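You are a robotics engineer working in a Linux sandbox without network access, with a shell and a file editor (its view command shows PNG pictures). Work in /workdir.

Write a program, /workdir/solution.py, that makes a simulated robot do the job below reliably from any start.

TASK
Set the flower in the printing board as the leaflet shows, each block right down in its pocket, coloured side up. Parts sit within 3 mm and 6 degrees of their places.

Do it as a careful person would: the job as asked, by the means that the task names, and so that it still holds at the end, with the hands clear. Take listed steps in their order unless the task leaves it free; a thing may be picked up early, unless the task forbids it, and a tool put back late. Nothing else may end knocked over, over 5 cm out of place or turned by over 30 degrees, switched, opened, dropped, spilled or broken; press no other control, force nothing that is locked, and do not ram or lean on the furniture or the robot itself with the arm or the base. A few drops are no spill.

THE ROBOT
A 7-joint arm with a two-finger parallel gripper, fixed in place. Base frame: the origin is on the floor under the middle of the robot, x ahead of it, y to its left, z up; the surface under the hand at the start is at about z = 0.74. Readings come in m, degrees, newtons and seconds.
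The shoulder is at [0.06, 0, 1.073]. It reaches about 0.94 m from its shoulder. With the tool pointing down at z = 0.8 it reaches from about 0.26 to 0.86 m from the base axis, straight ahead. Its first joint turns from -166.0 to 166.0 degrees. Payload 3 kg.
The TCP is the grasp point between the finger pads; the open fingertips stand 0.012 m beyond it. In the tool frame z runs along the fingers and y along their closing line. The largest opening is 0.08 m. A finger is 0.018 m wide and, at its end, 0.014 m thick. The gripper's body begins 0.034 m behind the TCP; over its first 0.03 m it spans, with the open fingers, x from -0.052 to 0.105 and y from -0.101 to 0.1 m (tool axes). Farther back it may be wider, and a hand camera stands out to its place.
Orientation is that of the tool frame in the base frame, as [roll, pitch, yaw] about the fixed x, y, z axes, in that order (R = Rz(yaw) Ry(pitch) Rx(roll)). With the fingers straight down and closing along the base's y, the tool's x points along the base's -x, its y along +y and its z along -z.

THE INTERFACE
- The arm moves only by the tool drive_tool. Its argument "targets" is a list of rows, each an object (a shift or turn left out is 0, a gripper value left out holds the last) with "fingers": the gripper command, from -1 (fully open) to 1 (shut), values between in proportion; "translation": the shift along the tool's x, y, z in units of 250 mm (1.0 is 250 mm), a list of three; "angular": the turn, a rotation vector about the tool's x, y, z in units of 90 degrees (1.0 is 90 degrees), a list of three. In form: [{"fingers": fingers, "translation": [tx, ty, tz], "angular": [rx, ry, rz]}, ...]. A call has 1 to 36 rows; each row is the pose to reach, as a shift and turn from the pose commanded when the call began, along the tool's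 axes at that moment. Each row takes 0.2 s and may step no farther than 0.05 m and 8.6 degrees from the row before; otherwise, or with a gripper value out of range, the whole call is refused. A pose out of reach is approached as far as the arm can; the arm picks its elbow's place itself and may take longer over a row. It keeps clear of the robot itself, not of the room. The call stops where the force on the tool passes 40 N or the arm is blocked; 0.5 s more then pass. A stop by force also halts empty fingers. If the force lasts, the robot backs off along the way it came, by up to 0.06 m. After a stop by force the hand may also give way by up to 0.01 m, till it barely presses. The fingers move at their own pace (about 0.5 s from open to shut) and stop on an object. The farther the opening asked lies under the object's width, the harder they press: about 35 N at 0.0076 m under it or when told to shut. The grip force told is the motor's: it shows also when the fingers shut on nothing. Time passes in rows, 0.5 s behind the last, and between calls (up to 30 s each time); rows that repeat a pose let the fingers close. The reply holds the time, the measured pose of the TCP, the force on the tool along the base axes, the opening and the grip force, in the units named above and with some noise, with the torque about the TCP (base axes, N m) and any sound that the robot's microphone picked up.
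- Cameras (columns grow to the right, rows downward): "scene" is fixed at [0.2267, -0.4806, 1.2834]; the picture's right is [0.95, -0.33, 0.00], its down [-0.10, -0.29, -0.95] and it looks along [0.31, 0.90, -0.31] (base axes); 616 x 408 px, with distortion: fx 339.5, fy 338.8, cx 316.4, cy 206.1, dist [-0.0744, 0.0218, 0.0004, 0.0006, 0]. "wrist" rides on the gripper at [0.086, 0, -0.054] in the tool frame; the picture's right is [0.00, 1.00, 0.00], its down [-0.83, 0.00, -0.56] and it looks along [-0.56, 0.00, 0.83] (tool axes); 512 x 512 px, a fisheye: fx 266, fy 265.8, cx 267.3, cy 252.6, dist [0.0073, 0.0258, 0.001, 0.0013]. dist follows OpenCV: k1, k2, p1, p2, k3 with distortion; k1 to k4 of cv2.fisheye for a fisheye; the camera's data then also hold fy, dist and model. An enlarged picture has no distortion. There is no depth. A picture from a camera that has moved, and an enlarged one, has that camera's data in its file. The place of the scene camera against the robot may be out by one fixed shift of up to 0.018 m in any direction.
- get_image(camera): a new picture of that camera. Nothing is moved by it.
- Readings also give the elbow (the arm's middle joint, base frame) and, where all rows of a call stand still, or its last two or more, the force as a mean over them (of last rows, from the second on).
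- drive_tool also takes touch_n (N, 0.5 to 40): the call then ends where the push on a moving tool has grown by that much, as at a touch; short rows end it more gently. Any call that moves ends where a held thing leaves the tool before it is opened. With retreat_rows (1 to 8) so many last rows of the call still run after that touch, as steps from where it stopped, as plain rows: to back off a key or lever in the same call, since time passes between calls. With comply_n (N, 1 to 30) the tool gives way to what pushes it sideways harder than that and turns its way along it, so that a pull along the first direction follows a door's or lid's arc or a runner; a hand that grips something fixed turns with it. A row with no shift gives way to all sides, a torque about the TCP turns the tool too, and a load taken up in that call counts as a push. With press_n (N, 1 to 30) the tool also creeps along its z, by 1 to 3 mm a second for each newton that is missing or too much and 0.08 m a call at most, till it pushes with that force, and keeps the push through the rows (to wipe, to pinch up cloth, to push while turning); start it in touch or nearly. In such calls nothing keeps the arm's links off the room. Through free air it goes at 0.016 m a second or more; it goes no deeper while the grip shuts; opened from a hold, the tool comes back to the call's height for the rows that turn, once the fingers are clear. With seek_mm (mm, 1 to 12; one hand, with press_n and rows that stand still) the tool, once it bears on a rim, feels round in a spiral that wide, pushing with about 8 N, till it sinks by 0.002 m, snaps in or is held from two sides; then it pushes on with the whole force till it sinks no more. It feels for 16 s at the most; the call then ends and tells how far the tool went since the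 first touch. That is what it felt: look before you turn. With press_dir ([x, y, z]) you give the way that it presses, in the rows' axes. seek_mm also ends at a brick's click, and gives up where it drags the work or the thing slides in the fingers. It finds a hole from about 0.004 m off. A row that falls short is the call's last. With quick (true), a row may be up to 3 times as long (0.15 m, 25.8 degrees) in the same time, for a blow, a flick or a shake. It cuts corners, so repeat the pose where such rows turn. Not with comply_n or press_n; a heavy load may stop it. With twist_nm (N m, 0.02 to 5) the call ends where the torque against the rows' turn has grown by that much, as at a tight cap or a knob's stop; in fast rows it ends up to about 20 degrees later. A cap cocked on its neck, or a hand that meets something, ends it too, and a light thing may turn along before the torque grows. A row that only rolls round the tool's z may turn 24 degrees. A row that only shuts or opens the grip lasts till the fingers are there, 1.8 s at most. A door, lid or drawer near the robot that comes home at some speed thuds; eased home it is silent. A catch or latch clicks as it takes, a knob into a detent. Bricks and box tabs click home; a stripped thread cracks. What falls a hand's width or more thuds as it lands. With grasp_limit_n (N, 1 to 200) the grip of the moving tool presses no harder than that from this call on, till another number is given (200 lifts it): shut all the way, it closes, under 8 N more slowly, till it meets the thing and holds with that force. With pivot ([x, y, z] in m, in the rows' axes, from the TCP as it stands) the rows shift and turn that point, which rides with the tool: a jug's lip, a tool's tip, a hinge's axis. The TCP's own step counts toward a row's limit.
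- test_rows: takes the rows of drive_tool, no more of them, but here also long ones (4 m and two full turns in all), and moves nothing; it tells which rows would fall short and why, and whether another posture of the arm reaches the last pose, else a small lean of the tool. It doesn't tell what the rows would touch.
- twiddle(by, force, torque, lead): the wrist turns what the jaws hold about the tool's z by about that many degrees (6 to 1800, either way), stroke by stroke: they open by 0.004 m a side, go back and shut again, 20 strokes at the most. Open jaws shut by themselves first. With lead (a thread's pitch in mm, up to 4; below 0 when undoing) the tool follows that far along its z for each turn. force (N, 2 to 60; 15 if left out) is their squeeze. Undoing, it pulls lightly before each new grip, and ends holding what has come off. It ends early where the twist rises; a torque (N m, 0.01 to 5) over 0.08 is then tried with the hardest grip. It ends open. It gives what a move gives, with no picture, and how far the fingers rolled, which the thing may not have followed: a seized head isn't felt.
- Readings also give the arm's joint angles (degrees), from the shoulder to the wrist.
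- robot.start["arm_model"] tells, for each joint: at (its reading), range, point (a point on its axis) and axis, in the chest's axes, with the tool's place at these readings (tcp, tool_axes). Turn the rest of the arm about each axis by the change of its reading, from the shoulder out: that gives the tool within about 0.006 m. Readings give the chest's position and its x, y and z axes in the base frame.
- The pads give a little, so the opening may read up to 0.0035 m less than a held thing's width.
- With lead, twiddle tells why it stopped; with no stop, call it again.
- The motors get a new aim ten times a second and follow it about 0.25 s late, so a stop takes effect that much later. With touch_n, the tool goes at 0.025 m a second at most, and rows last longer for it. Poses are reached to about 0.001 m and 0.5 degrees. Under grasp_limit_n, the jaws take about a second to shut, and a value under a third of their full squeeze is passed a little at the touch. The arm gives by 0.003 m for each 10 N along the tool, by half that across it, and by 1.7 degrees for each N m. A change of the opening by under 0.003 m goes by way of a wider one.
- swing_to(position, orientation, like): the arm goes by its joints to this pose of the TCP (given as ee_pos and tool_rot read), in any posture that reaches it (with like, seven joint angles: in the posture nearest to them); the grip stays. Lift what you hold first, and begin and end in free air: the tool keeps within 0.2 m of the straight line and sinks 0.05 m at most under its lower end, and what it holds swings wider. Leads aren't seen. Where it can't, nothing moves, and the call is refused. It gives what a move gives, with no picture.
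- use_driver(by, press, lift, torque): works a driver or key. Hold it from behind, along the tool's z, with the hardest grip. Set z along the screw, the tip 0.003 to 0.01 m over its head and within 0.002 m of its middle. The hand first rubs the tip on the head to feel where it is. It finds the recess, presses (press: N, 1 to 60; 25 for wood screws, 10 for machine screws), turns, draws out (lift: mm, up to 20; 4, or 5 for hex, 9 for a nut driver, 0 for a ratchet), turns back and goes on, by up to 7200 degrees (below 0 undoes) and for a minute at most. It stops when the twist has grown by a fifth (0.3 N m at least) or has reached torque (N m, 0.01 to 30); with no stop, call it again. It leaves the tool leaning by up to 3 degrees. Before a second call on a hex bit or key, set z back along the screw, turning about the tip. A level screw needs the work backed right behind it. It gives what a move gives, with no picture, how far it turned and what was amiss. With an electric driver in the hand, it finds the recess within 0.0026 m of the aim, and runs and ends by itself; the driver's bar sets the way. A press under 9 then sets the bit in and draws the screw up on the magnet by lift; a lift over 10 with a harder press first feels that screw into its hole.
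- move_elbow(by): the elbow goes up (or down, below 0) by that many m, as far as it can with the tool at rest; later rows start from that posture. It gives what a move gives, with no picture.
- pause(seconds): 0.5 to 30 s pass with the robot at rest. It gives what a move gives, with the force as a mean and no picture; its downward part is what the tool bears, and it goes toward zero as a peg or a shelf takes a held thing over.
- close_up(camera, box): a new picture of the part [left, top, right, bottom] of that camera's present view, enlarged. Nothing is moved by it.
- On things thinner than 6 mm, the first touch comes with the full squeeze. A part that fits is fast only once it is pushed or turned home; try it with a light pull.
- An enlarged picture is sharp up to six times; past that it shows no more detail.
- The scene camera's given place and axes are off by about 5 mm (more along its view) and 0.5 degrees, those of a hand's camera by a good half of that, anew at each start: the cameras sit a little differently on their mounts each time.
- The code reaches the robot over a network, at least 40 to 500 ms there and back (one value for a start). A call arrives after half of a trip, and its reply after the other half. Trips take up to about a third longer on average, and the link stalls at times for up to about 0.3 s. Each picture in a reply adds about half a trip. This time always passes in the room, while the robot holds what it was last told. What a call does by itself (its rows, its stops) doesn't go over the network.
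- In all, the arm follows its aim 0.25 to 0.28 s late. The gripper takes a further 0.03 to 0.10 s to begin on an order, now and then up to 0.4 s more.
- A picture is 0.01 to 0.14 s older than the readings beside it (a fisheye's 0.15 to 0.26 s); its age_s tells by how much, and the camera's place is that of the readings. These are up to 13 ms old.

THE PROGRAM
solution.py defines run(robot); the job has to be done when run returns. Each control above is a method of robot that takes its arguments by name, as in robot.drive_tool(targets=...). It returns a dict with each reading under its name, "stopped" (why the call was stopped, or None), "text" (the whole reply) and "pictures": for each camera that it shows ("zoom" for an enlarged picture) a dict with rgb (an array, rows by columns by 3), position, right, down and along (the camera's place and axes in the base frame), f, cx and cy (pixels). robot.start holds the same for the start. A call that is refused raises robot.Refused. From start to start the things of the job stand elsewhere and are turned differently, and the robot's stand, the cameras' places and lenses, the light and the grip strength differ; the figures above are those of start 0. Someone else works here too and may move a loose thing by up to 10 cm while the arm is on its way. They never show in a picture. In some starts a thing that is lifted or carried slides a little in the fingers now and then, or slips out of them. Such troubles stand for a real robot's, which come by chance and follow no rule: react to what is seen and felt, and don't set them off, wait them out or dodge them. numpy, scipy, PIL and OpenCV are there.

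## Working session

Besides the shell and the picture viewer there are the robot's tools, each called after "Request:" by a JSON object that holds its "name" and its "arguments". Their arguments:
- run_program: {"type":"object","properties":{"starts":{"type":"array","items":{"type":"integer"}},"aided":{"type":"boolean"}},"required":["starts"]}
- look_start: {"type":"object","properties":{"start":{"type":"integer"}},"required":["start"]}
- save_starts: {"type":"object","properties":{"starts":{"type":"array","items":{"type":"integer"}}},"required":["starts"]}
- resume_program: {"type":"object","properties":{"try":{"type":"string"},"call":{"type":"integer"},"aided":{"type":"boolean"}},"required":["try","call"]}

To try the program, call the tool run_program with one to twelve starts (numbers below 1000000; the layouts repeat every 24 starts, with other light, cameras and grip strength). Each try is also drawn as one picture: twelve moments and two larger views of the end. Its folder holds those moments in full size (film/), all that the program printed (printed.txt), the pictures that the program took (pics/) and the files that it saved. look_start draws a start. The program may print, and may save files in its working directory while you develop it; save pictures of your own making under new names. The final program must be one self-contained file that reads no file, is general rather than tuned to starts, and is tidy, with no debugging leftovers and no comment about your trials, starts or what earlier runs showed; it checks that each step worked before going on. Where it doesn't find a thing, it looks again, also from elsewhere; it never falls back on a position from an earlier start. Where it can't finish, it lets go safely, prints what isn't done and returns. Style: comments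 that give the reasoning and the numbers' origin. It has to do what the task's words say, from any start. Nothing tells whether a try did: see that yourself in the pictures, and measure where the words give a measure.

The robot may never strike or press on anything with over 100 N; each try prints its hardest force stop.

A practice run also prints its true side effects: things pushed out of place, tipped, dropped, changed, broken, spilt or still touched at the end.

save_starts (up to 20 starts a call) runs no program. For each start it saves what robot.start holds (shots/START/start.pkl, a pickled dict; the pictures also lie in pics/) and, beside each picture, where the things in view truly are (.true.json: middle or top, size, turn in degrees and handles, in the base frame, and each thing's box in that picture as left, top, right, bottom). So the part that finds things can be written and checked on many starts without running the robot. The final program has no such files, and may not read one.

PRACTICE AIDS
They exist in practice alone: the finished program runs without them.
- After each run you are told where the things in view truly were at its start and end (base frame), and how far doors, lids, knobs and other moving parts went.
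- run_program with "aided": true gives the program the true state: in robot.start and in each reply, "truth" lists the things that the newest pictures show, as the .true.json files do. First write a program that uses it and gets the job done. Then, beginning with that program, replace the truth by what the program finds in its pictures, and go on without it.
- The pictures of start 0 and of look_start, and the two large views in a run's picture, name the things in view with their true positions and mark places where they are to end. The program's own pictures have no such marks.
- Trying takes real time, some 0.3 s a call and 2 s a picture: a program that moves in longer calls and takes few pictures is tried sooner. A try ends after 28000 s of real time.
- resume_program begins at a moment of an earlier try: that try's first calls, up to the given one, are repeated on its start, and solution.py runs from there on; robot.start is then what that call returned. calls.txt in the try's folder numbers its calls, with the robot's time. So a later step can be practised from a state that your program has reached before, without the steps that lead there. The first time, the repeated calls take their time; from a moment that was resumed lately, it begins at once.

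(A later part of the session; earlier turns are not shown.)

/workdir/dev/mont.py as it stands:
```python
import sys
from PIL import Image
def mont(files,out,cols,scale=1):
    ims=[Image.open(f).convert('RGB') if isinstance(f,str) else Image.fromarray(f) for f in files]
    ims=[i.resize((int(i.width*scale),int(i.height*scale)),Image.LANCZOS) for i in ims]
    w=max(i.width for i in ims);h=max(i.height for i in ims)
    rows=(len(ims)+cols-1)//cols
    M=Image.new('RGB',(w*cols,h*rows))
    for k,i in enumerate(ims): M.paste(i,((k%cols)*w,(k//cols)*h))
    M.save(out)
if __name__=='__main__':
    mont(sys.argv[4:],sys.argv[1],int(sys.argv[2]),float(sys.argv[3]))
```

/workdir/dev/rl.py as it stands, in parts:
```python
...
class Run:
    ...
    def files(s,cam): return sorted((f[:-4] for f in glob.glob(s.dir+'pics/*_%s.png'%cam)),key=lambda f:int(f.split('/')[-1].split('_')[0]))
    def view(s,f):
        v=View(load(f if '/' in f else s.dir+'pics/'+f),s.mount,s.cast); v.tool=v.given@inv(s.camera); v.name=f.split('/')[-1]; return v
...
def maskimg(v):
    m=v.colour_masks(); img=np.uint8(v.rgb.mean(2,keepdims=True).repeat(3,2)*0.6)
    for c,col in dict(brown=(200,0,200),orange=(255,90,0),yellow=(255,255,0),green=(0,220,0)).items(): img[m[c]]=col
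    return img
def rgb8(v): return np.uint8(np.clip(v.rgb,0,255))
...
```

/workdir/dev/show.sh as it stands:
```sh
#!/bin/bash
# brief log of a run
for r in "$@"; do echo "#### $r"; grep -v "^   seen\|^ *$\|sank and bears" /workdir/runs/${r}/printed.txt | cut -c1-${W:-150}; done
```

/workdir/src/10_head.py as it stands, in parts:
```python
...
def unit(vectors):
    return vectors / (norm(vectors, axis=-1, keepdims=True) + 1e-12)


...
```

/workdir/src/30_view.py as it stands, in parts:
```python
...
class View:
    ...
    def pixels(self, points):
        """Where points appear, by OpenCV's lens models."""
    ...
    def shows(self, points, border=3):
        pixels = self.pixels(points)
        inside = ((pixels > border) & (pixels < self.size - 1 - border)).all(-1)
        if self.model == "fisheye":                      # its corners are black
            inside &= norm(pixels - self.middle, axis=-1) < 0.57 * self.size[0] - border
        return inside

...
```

```bash
cd /workdir && python3 dev/brief.py 016_start57 | grep -n "FUMBLE"; python3 dev/brief.py 016_start57 | sed -n '/FUMBLE leaf/,$p' | head -30 | cut -c1-170; python3 dev/brief.py 016_start57 | tail -8 | cut -c1-170
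```

```text
4: FUMBLE flower centre 11 [-0.01 -0. 0.03]
9: FUMBLE yellow petal 52 [-0.03 -0.09 0.08]
81: FUMBLE orange petal -47 [-0.17 -0.04 0.06]
89: FUMBLE stalk -49 [-0.05 0.09 0.08]
105: FUMBLE leaf 30 [-0.01 -0. 0.05]
 FUMBLE leaf 30 [-0.01 -0. 0.05]
 lying leaf [ 737 -109 797] [ 0. -0.01 1. ] [0.95, 0.95, 0.0, 0.0, 0.13]
 TRUE leaf block [0.737, -0.109, 0.786] tilt 0 board [ 0.01 -0.01]
 MINE [ 733 -111 786] tilt 0
 plan leaf 9.04 DETOUR [ 0.59 -0.3 0.76] [ 761 -361 762] 84.5 grip [-165 -10. 0.] 0.016
 NOT TAKEN [-14.05 24.87 46.39] [-163, -98.7, 89.1, 68.7, 94.7, 78.2, 20.9]
 plan leaf 8.87 DETOUR [ 0.59 -0.3 0.76] [ 760 -360 762] 83.8 grip [15. 10. -0.] 0.016
Not done: no leaf is found where it can be gripped
 FUMBLE leaf 30 [-0.01 -0. 0.05]
 lying leaf [ 737 -109 797] [ 0. -0.01 1. ] [0.95, 0.95, 0.0, 0.0, 0.13]
 TRUE leaf block [0.737, -0.109, 0.786] tilt 0 board [ 0.01 -0.01]
 MINE [ 733 -111 786] tilt 0
 plan leaf 9.04 DETOUR [ 0.59 -0.3 0.76] [ 761 -361 762] 84.5 grip [-165 -10. 0.] 0.016
 NOT TAKEN [-14.05 24.87 46.39] [-163, -98.7, 89.1, 68.7, 94.7, 78.2, 20.9]
 plan leaf 8.87 DETOUR [ 0.59 -0.3 0.76] [ 760 -360 762] 83.8 grip [15. 10. -0.] 0.016
Not done: no leaf is found where it can be gripped
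```

```bash
cd /workdir && python3 dev/brief.py 016_start57 | sed -n 9,104p | grep -v "TRUE\|MINE" | cut -c1-130 | awk 'NR<14 || NR>28'; grep "STOP" runs/016_start57/printed.txt | sed 's/stopped in.*measured one//' | cut -c1-140
```

```text
 FUMBLE yellow petal 52 [-0.03 -0.09 0.08]
 lying yellow petal [ 827 -241 739] [-0. -0.02 -1. ] [0.9, 0.9, 0.88, 0.35, 0.0]
 plan yellow petal 50.0 DETOUR [ 0.79 -0.26 0.74] [ 827 -241 739] -90.5 grip [-91. 19. 180] 0.08
 lying yellow petal [ 826 -243 739] [-0. -0. -1.] [0.83, 0.85, 0.85, 0.73, 0.34]
 plan yellow petal 50.0 DETOUR [ 0.79 -0.25 0.74] [ 826 -243 739] -79.9 grip [-80. 20. 180] 0.08
 lying yellow petal [ 827 -242 739] [-0.01 -0.01 -1. ] [0.32, 0.83, 0.83, 0.82, 0.34]
 plan yellow petal 50.0 DETOUR [ 0.79 -0.25 0.74] [ 827 -242 739] -77.2 grip [-77. 19. 179] 0.08
 lying yellow petal [ 828 -245 739] [ 0. 0. -1.] [0.82, 0.82, 0.82, 0.82, 0.35]
 plan yellow petal 50.0 DETOUR [ 0.79 -0.26 0.74] [ 828 -245 739] -77.0 grip [ -77. 20. -180] 0.08
 lying yellow petal [ 831 -244 739] [-0.01 -0. -1. ] [0.8, 0.81, 0.81, 0.8, 0.34]
 plan yellow petal 50.0 DETOUR [ 0.79 -0.26 0.74] [ 831 -244 739] -75.9 grip [-76. 20. 180] 0.08
 lying yellow petal [ 835 -247 739] [ 0.01 0.01 -1. ] [0.8, 0.8, 0.8, 0.8, 0.35]
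 plan yellow petal 50.0 DETOUR [ 0.8 -0.26 0.74] [ 835 -247 739] -73.5 grip [ -73. 20. -179] 0.08
 plan yellow petal 50.0 DETOUR [ 0.8 -0.25 0.74] [ 837 -254 739] -76.2 grip [ -76. 20. -179] 0.08
 lying yellow petal [ 836 -255 739] [ 0. 0. -1.] [0.81, 0.81, 0.81, 0.41, 0.34]
 plan yellow petal 50.0 DETOUR [ 0.8 -0.26 0.74] [ 836 -255 739] -74.1 grip [ -74. 20. -180] 0.08
 lying yellow petal [ 819 -261 752] [-0.18 -0.98 0.02] [0.95, 0.95, 0.14, 0.2, 0.13]
 plan yellow petal 30.69 DETOUR [0.55 0. 0.77] [ 819 -261 752] -88.1 grip [ 170 0. -110] 0.02
 lying yellow petal [548 30.5 762] [-0. 0.01 1. ] [0.89, 0.89, 0.17, 0.49, 0.49]
 plan yellow petal 9.5 DETOUR [0.6 0.08 0.76] [548 30.46 762] -176 grip [-90. -0. 0.] 0.016
  == orange petal 2342.8
 STOP 2356 stopped in row 1: the held thing left the tool;  [0.4961, -0.2814, 0.8122] [-137, -73.3, 103, 126, 84.0, 69.8, -19.4]
  == orange petal 2439.2
 FUMBLE orange petal -47 [-0.17 -0.04 0.06]
 lying orange petal [ 552 -150 782 ] [0.01 0.01 1. ] [0.95, 0.94, 0.19, 0.18, 0.1]
 NOT TAKEN [ 8.38 28.87 29.58] [-163, -99.2, 91.5, 90.8, 100, 88.1, -66.2]
 plan stalk 6.96 DETOUR [ 0.55 -0.36 0.76] [ 580 -454 762] 170 grip [180 -0. 0.] 0.016
 gripped 0.0135 0.014200000000002742 [2.01 2.65 1.36]
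  == stalk 2548.8
 FUMBLE stalk -49 [-0.05 0.09 0.08]
 lying stalk [654 103 739] [ 0. 0.02 -1. ] [0.24, 0.27, 0.89, 0.29, 0.25]
 plan stalk 5.0 DETOUR [0.55 0. 0.76] [654 103 739] -68.8 grip [ 0. 0. -180] 0.016
 lying stalk [554 8.36 739] [ 0. 0.02 -1. ] [0.3, 0.35, 0.5, 0.0, 0.0]
 lying stalk [553 8.97 740] [-0.01 0.03 -1. ] [0.39, 0.41, 0.51, 0.22, 0.0]
 plan stalk 6.75 DETOUR [ 0.55 -0.21 0.76] [553 8.97 740] 179 grip [180 0. 180] 0.016
 lying stalk [ 549 -213 746] [-0. 1. -0.03] [0.79, 0.79, 0.35, 0.55, 0.56]
 plan stalk 6.75 DETOUR [ 0.55 -0.2 0.77] [ 549 -213 746] 170 grip [180 0. 90.] 0.016
  == leaf 2925.3
   STOP 2332.6  [0.7816, -0.0682, 0.7732] [-143.0, -83.3, 110.4, 75.2, 77.7, 72.3, -68.7]
   STOP 2356.2  [0.4961, -0.2814, 0.8122] [-137.5, -73.3, 103.4, 126.2, 84.0, 69.8, -19.4]
   STOP 2395.5  [0.7792, -0.1322, 0.773] [-149.4, -83.5, 110.8, 72.9, 77.1, 72.3, -11.6]
   STOP 2523.3  [0.724, -0.0375, 0.7753] [-129.6, -82.2, 107.8, 93.2, 83.8, 72.1, 47.6]
   STOP 2915.4  [0.5996, -0.1, 0.7735] [-123.2, -69.9, 112.1, 119.4, 82.1, 61.2, -57.3]
   STOP 3009.9  [0.5833, -0.0612, 0.7751] [-118.2, -64.9, 113.8, 124.2, 81.6, 57.1, -115.2]
```

```bash
cd /workdir && W=140 dev/show.sh 016_start58 | sed -n '/FUMBLE yellow/,$p' | grep -v routes | head -50; W=140 dev/show.sh 016_start54 | sed -n '/FUMBLE/,$p' | grep -v "routes\|upright\|lying" | head -30
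```

```text
   FUMBLE yellow petal -48 [-0.17 -0.1   0.04]
== yellow petal 300.6
   plan yellow petal 1.78 direct [ 180.48 -590.6   762.91] -162.6 grip [180.  -0.   0.] 0.016
   gone yellow petal [ 180.48 -590.6   762.91] True 0.36
   inspect yellow [ 190.46 -583.91  762.91]
   lying yellow petal [ 184.21 -586.83  756.24] [0.41 0.91 0.1 ] [0.94, 1.0, 0.26, 0.17, 0.25]
   upright 0.7644968556862262 0.63
   TRUE yellow petal block [0.183, -0.592, 0.752] tilt 0 board [-0.18 -0.24]
   MINE [ 185.19 -598.52  753.66] tilt 84
   inspect yellow [ 547.12 -846.36  762.91]
   lying yellow petal [ 599.49 -847.92  717.98] [0.34 0.9  0.28] [0.78, 0.78, 0.28, 0.25, 0.43]
   upright 0.7243220282389674 0.43
   MINE [ 590.78 -854.92  713.56] tilt 74
   plan yellow petal 8.46 DETOUR [ 0.28 -0.47  0.77] [ 184.21 -586.83  756.24] 171.6 grip [180.   0.  90.] 0.016
   plan yellow petal 8.46 DETOUR [ 0.28 -0.47  0.77] [ 184.21 -586.83  756.24] 171.6 grip [180.   0.  90.] 0.016
   plan yellow petal 8.46 DETOUR [ 0.28 -0.47  0.77] [ 184.21 -586.83  756.24] 171.6 grip [180.   0.  90.] 0.016
   plan yellow petal 8.46 DETOUR [ 0.28 -0.47  0.77] [ 184.21 -586.83  756.24] 171.6 grip [180.   0.  90.] 0.016
   plan yellow petal 8.46 DETOUR [ 0.28 -0.47  0.77] [ 184.21 -586.83  756.24] 171.6 grip [180.   0.  90.] 0.016
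   inspect yellow [ 547.37 -848.77  762.91]
   lying yellow petal [ 602.52 -855.87  714.5 ] [0.32 0.9  0.3 ] [0.78, 0.79, 0.27, 0.18, 0.44]
   upright 0.7207506228021616 0.34
   MINE [ 593.82 -862.8   709.94] tilt 73
   plan yellow petal 0.87 direct [ 180.7  -591.36  762.91] -167.5 grip [180.  -0.   0.] 0.016
   gone yellow petal [ 180.7  -591.36  762.91] True 0.0
   plan yellow petal 0.68 direct [ 180.98 -591.28  762.91] -167.2 grip [180.  -0.   0.] 0.016
   plan yellow petal 0.63 direct [ 180.63 -591.18  762.91] -167.6 grip [180.  -0.   0.] 0.016
   plan yellow petal 0.63 direct [ 181.   -590.96  762.91] -167.1 grip [180.  -0.   0.] 0.016
   plan yellow petal 0.63 direct [ 181.13 -591.04  762.91] -166.8 grip [180.  -0.   0.] 0.016
   plan yellow petal 0.62 direct [ 180.79 -591.34  762.91] -167.5 grip [180.  -0.   0.] 0.016
Not done: no yellow petal is found where it can be gripped
                                                                                                                                            
   FUMBLE flower centre -7 [-0.04  0.1   0.03]
   inspect brown [705.61 222.13 762.78]
   inspect brown [ 542.96 -248.49  762.78]
   inspect brown [708.51 210.7  762.78]
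   inspect brown [686.11 163.78 762.78]
== flower centre 263.5
   inspect brown [705.66 221.96 762.78]
   inspect brown [ 542.97 -247.91  762.78]
   inspect brown [683.36 175.57 762.78]
   inspect brown [709.93 209.3  762.78]
   inspect brown [682.64 162.99 762.78]
Not done: no flower centre is found where it can be gripped
                                                                                                                                            
```

```bash
cd /workdir && python3 - <<'E'
import glob,re,numpy as np
np.set_printoptions(precision=0,suppress=True,linewidth=200)
for d in sorted(glob.glob('runs/0*')):
    Q=[]
    for l in open(d+'/printed.txt'):
        if 'STOP' in l or 'NOT TAKEN' in l:
            m=re.findall(r'\[([^\]]*)\]',l)
            if m and m[-1].count(',')==6: Q.append([float(x) for x in m[-1].split(',')])
    if Q:
        Q=np.array(Q); print(d[5:],'q2',Q[:,1].min().round(),'q3',Q[:,2])
E
grep "STOP" runs/016_start58/printed.txt | sed 's/stopped in.*measured one//' | cut -c1-140
```

```text
005_start5 q2 30.0 q3 [-12.  -3.   3.   3.]
006_start5 q2 57.0 q3 [-20.]
007_start5 q2 56.0 q3 [-21. -20. -20. -19. -20.]
008_start5 q2 34.0 q3 [18.  2. 12.  6.]
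009_start0 q2 38.0 q3 [-9. 12. -9.  8. 20.]
009_start1 q2 29.0 q3 [  4.   7.  18.   5. -28.]
009_start2 q2 38.0 q3 [-14.  11.  22.   1.  23.]
009_start3 q2 47.0 q3 [-16.  10.   2.  13.]
010_start10 q2 43.0 q3 [-20. -10. -17.]
010_start11 q2 32.0 q3 [ 4.  8. 14.  6. 17.]
010_start4 q2 47.0 q3 [ 3. -2.  8.]
010_start6 q2 40.0 q3 [-26.  -4. -21. -20.  -9.]
010_start7 q2 37.0 q3 [ 12.   0. -11.  10.  19.  34.]
010_start8 q2 41.0 q3 [-2. 34. 25. 38. 25. 28. 16. 21.]
010_start9 q2 31.0 q3 [17. 11. 15. 29. 19.  9. -3. 21.  6.]
012_start25 q2 44.0 q3 [-43. -35. -19.  -2.]
012_start28 q2 39.0 q3 [ -5. -14. -39. -43. -26.]
012_start30 q2 31.0 q3 [-18.  -4.   3.  15.  -7.   7.  -2.  15.]
012_start35 q2 33.0 q3 [-36. -26. -16. -27. -18. -43. -47.  20.]
013_start25 q2 35.0 q3 [-41. -31.  62.  55.  41.  32.  22.  10.]
013_start27 q2 32.0 q3 [-15. -10.  25.   7.   3.  10.   1.]
013_start31 q2 30.0 q3 [ 6. 14. -5.]
013_start59 q2 58.0 q3 [-39. -43. -22. -42.]
014_start24 q2 31.0 q3 [ 8. 25. 14. 20. 20. 45. 25.]
014_start26 q2 42.0 q3 [-16. -24.  -3. -32. -26. -19. -29. -28. -33. -54.]
014_start32 q2 38.0 q3 [ 26.  14.  -6.   7.  -2.  16.  31. -15.]
014_start33 q2 30.0 q3 [-24.   1.   1.  -7.  19. -18. -11. -23.]
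014_start34 q2 58.0 q3 [13. -2. -3.]
014_start83 q2 39.0 q3 [19. 40. 60. 35. 34. 74.]
016_start107 q2 39.0 q3 [ 16.  11.  -3.  23.  15. -33. -41.  74.  58.  48.]
016_start50 q2 -49.0 q3 [124.]
016_start52 q2 44.0 q3 [24. 23. 31. 30. 49.]
016_start57 q2 -99.0 q3 [110. 103. 111. 108.  92. 112. 114.  89.]
```

View /workdir/runs/016_start58/film.png

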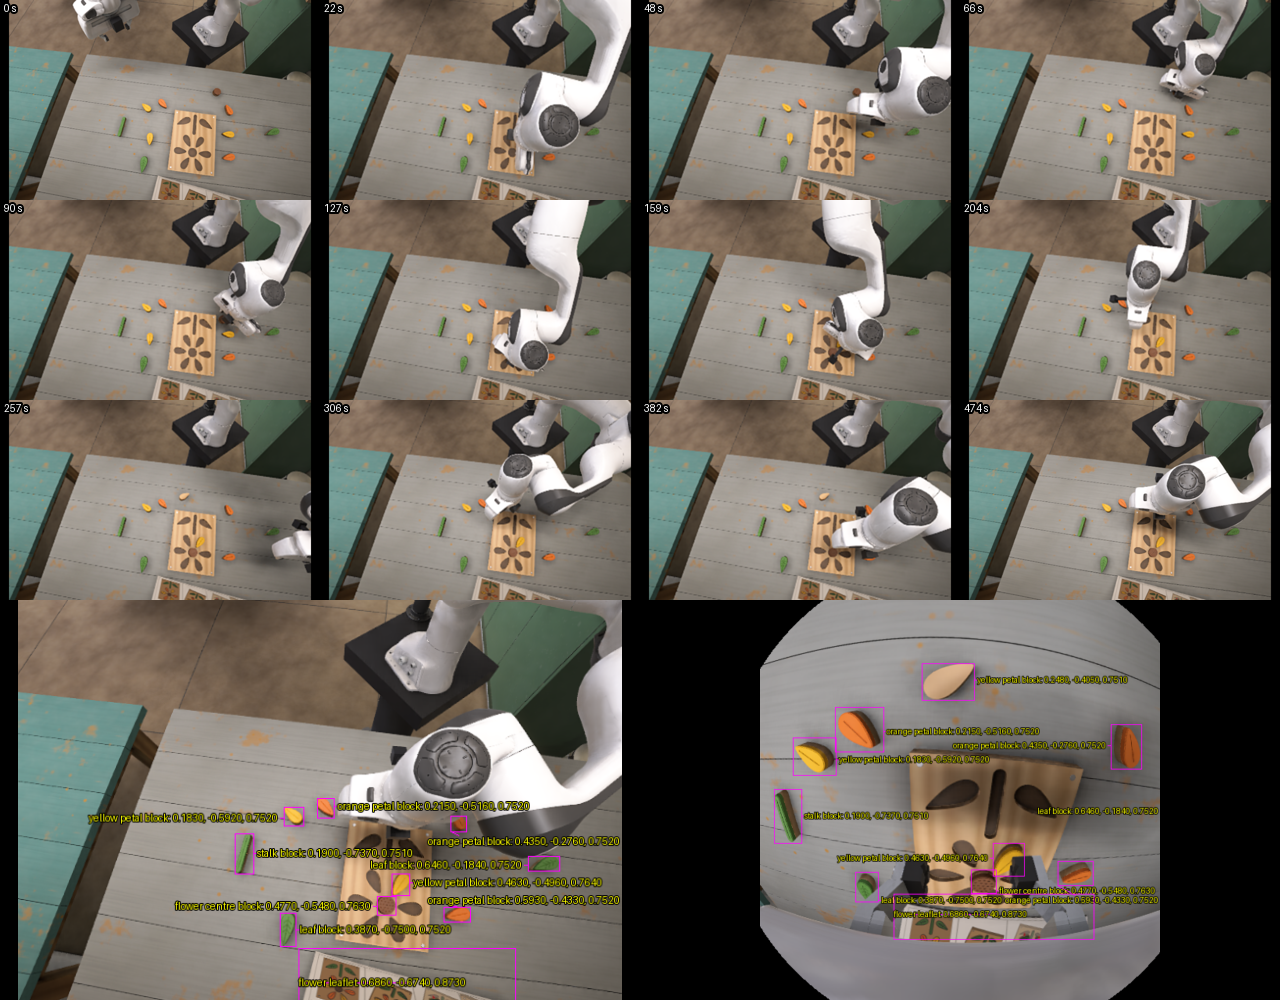

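```bash
cd /workdir/dev && cat vis.py | head -40; python3 - <<'E'
from rl import *
r=Run(16,54)
p=np.array([0.684,0.06,0.751])
ims=[]
for f in r.files('wrist')[8:34]:
    v=r.view(f)
    if v.shows(p[None],30)[0] and unit(v.eye-p)[2]>.42:
        u=np.int32(v.pixels(p)); a=rgb8(v)[u[1]-30:u[1]+30,u[0]-30:u[0]+30]; b=maskimg(v)[u[1]-30:u[1]+30,u[0]-30:u[0]+30]
        ims.append(cv2.resize(np.vstack([a,b]),None,fx=2,fy=2,interpolation=cv2.INTER_NEAREST)); print(v.name,unit(v.eye-p),norm(v.eye-p))
cv2.imwrite('m1.png',np.hstack(ims[:12])[...,::-1])
E
```

```text
import glob,sys,pickle,json,time
for f in sorted(glob.glob('/workdir/src/[1-8]*.py')): exec(compile(open(f).read(),f,'exec'))
from geo import load
from mont import mont
np.set_printoptions(precision=2,suppress=True,linewidth=200)
049_wrist [-0.84  0.21  0.51] 0.2305062430168008
067_wrist [-0.22 -0.22  0.95] 0.2470462527824657
071_wrist [-0.09  0.06  0.99] 0.22970160413618
078_wrist [-0.65 -0.19  0.74] 0.30769664452058026
082_wrist [-0.5  -0.65  0.57] 0.39700829094518697
093_wrist [-0.27 -0.56  0.78] 0.27641501242640293
123_wrist [-0.28  0.52  0.81] 0.27472297361031495
126_wrist [-0.32 -0.24  0.92] 0.23927798864241015
147_wrist [-0.63 -0.59  0.51] 0.43760370268617327
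150_wrist [-0.78 -0.16  0.61] 0.3592100625496821
153_wrist [-0.72  0.38  0.58] 0.38255404674178717
157_wrist [-0.56  0.69  0.45] 0.4940117254394579
181_wrist [-0.09  0.06  0.99] 0.2281929797820705
188_wrist [-0.65 -0.19  0.74] 0.30648029641266256
191_wrist [-0.5  -0.65  0.57] 0.3957729245468037
```

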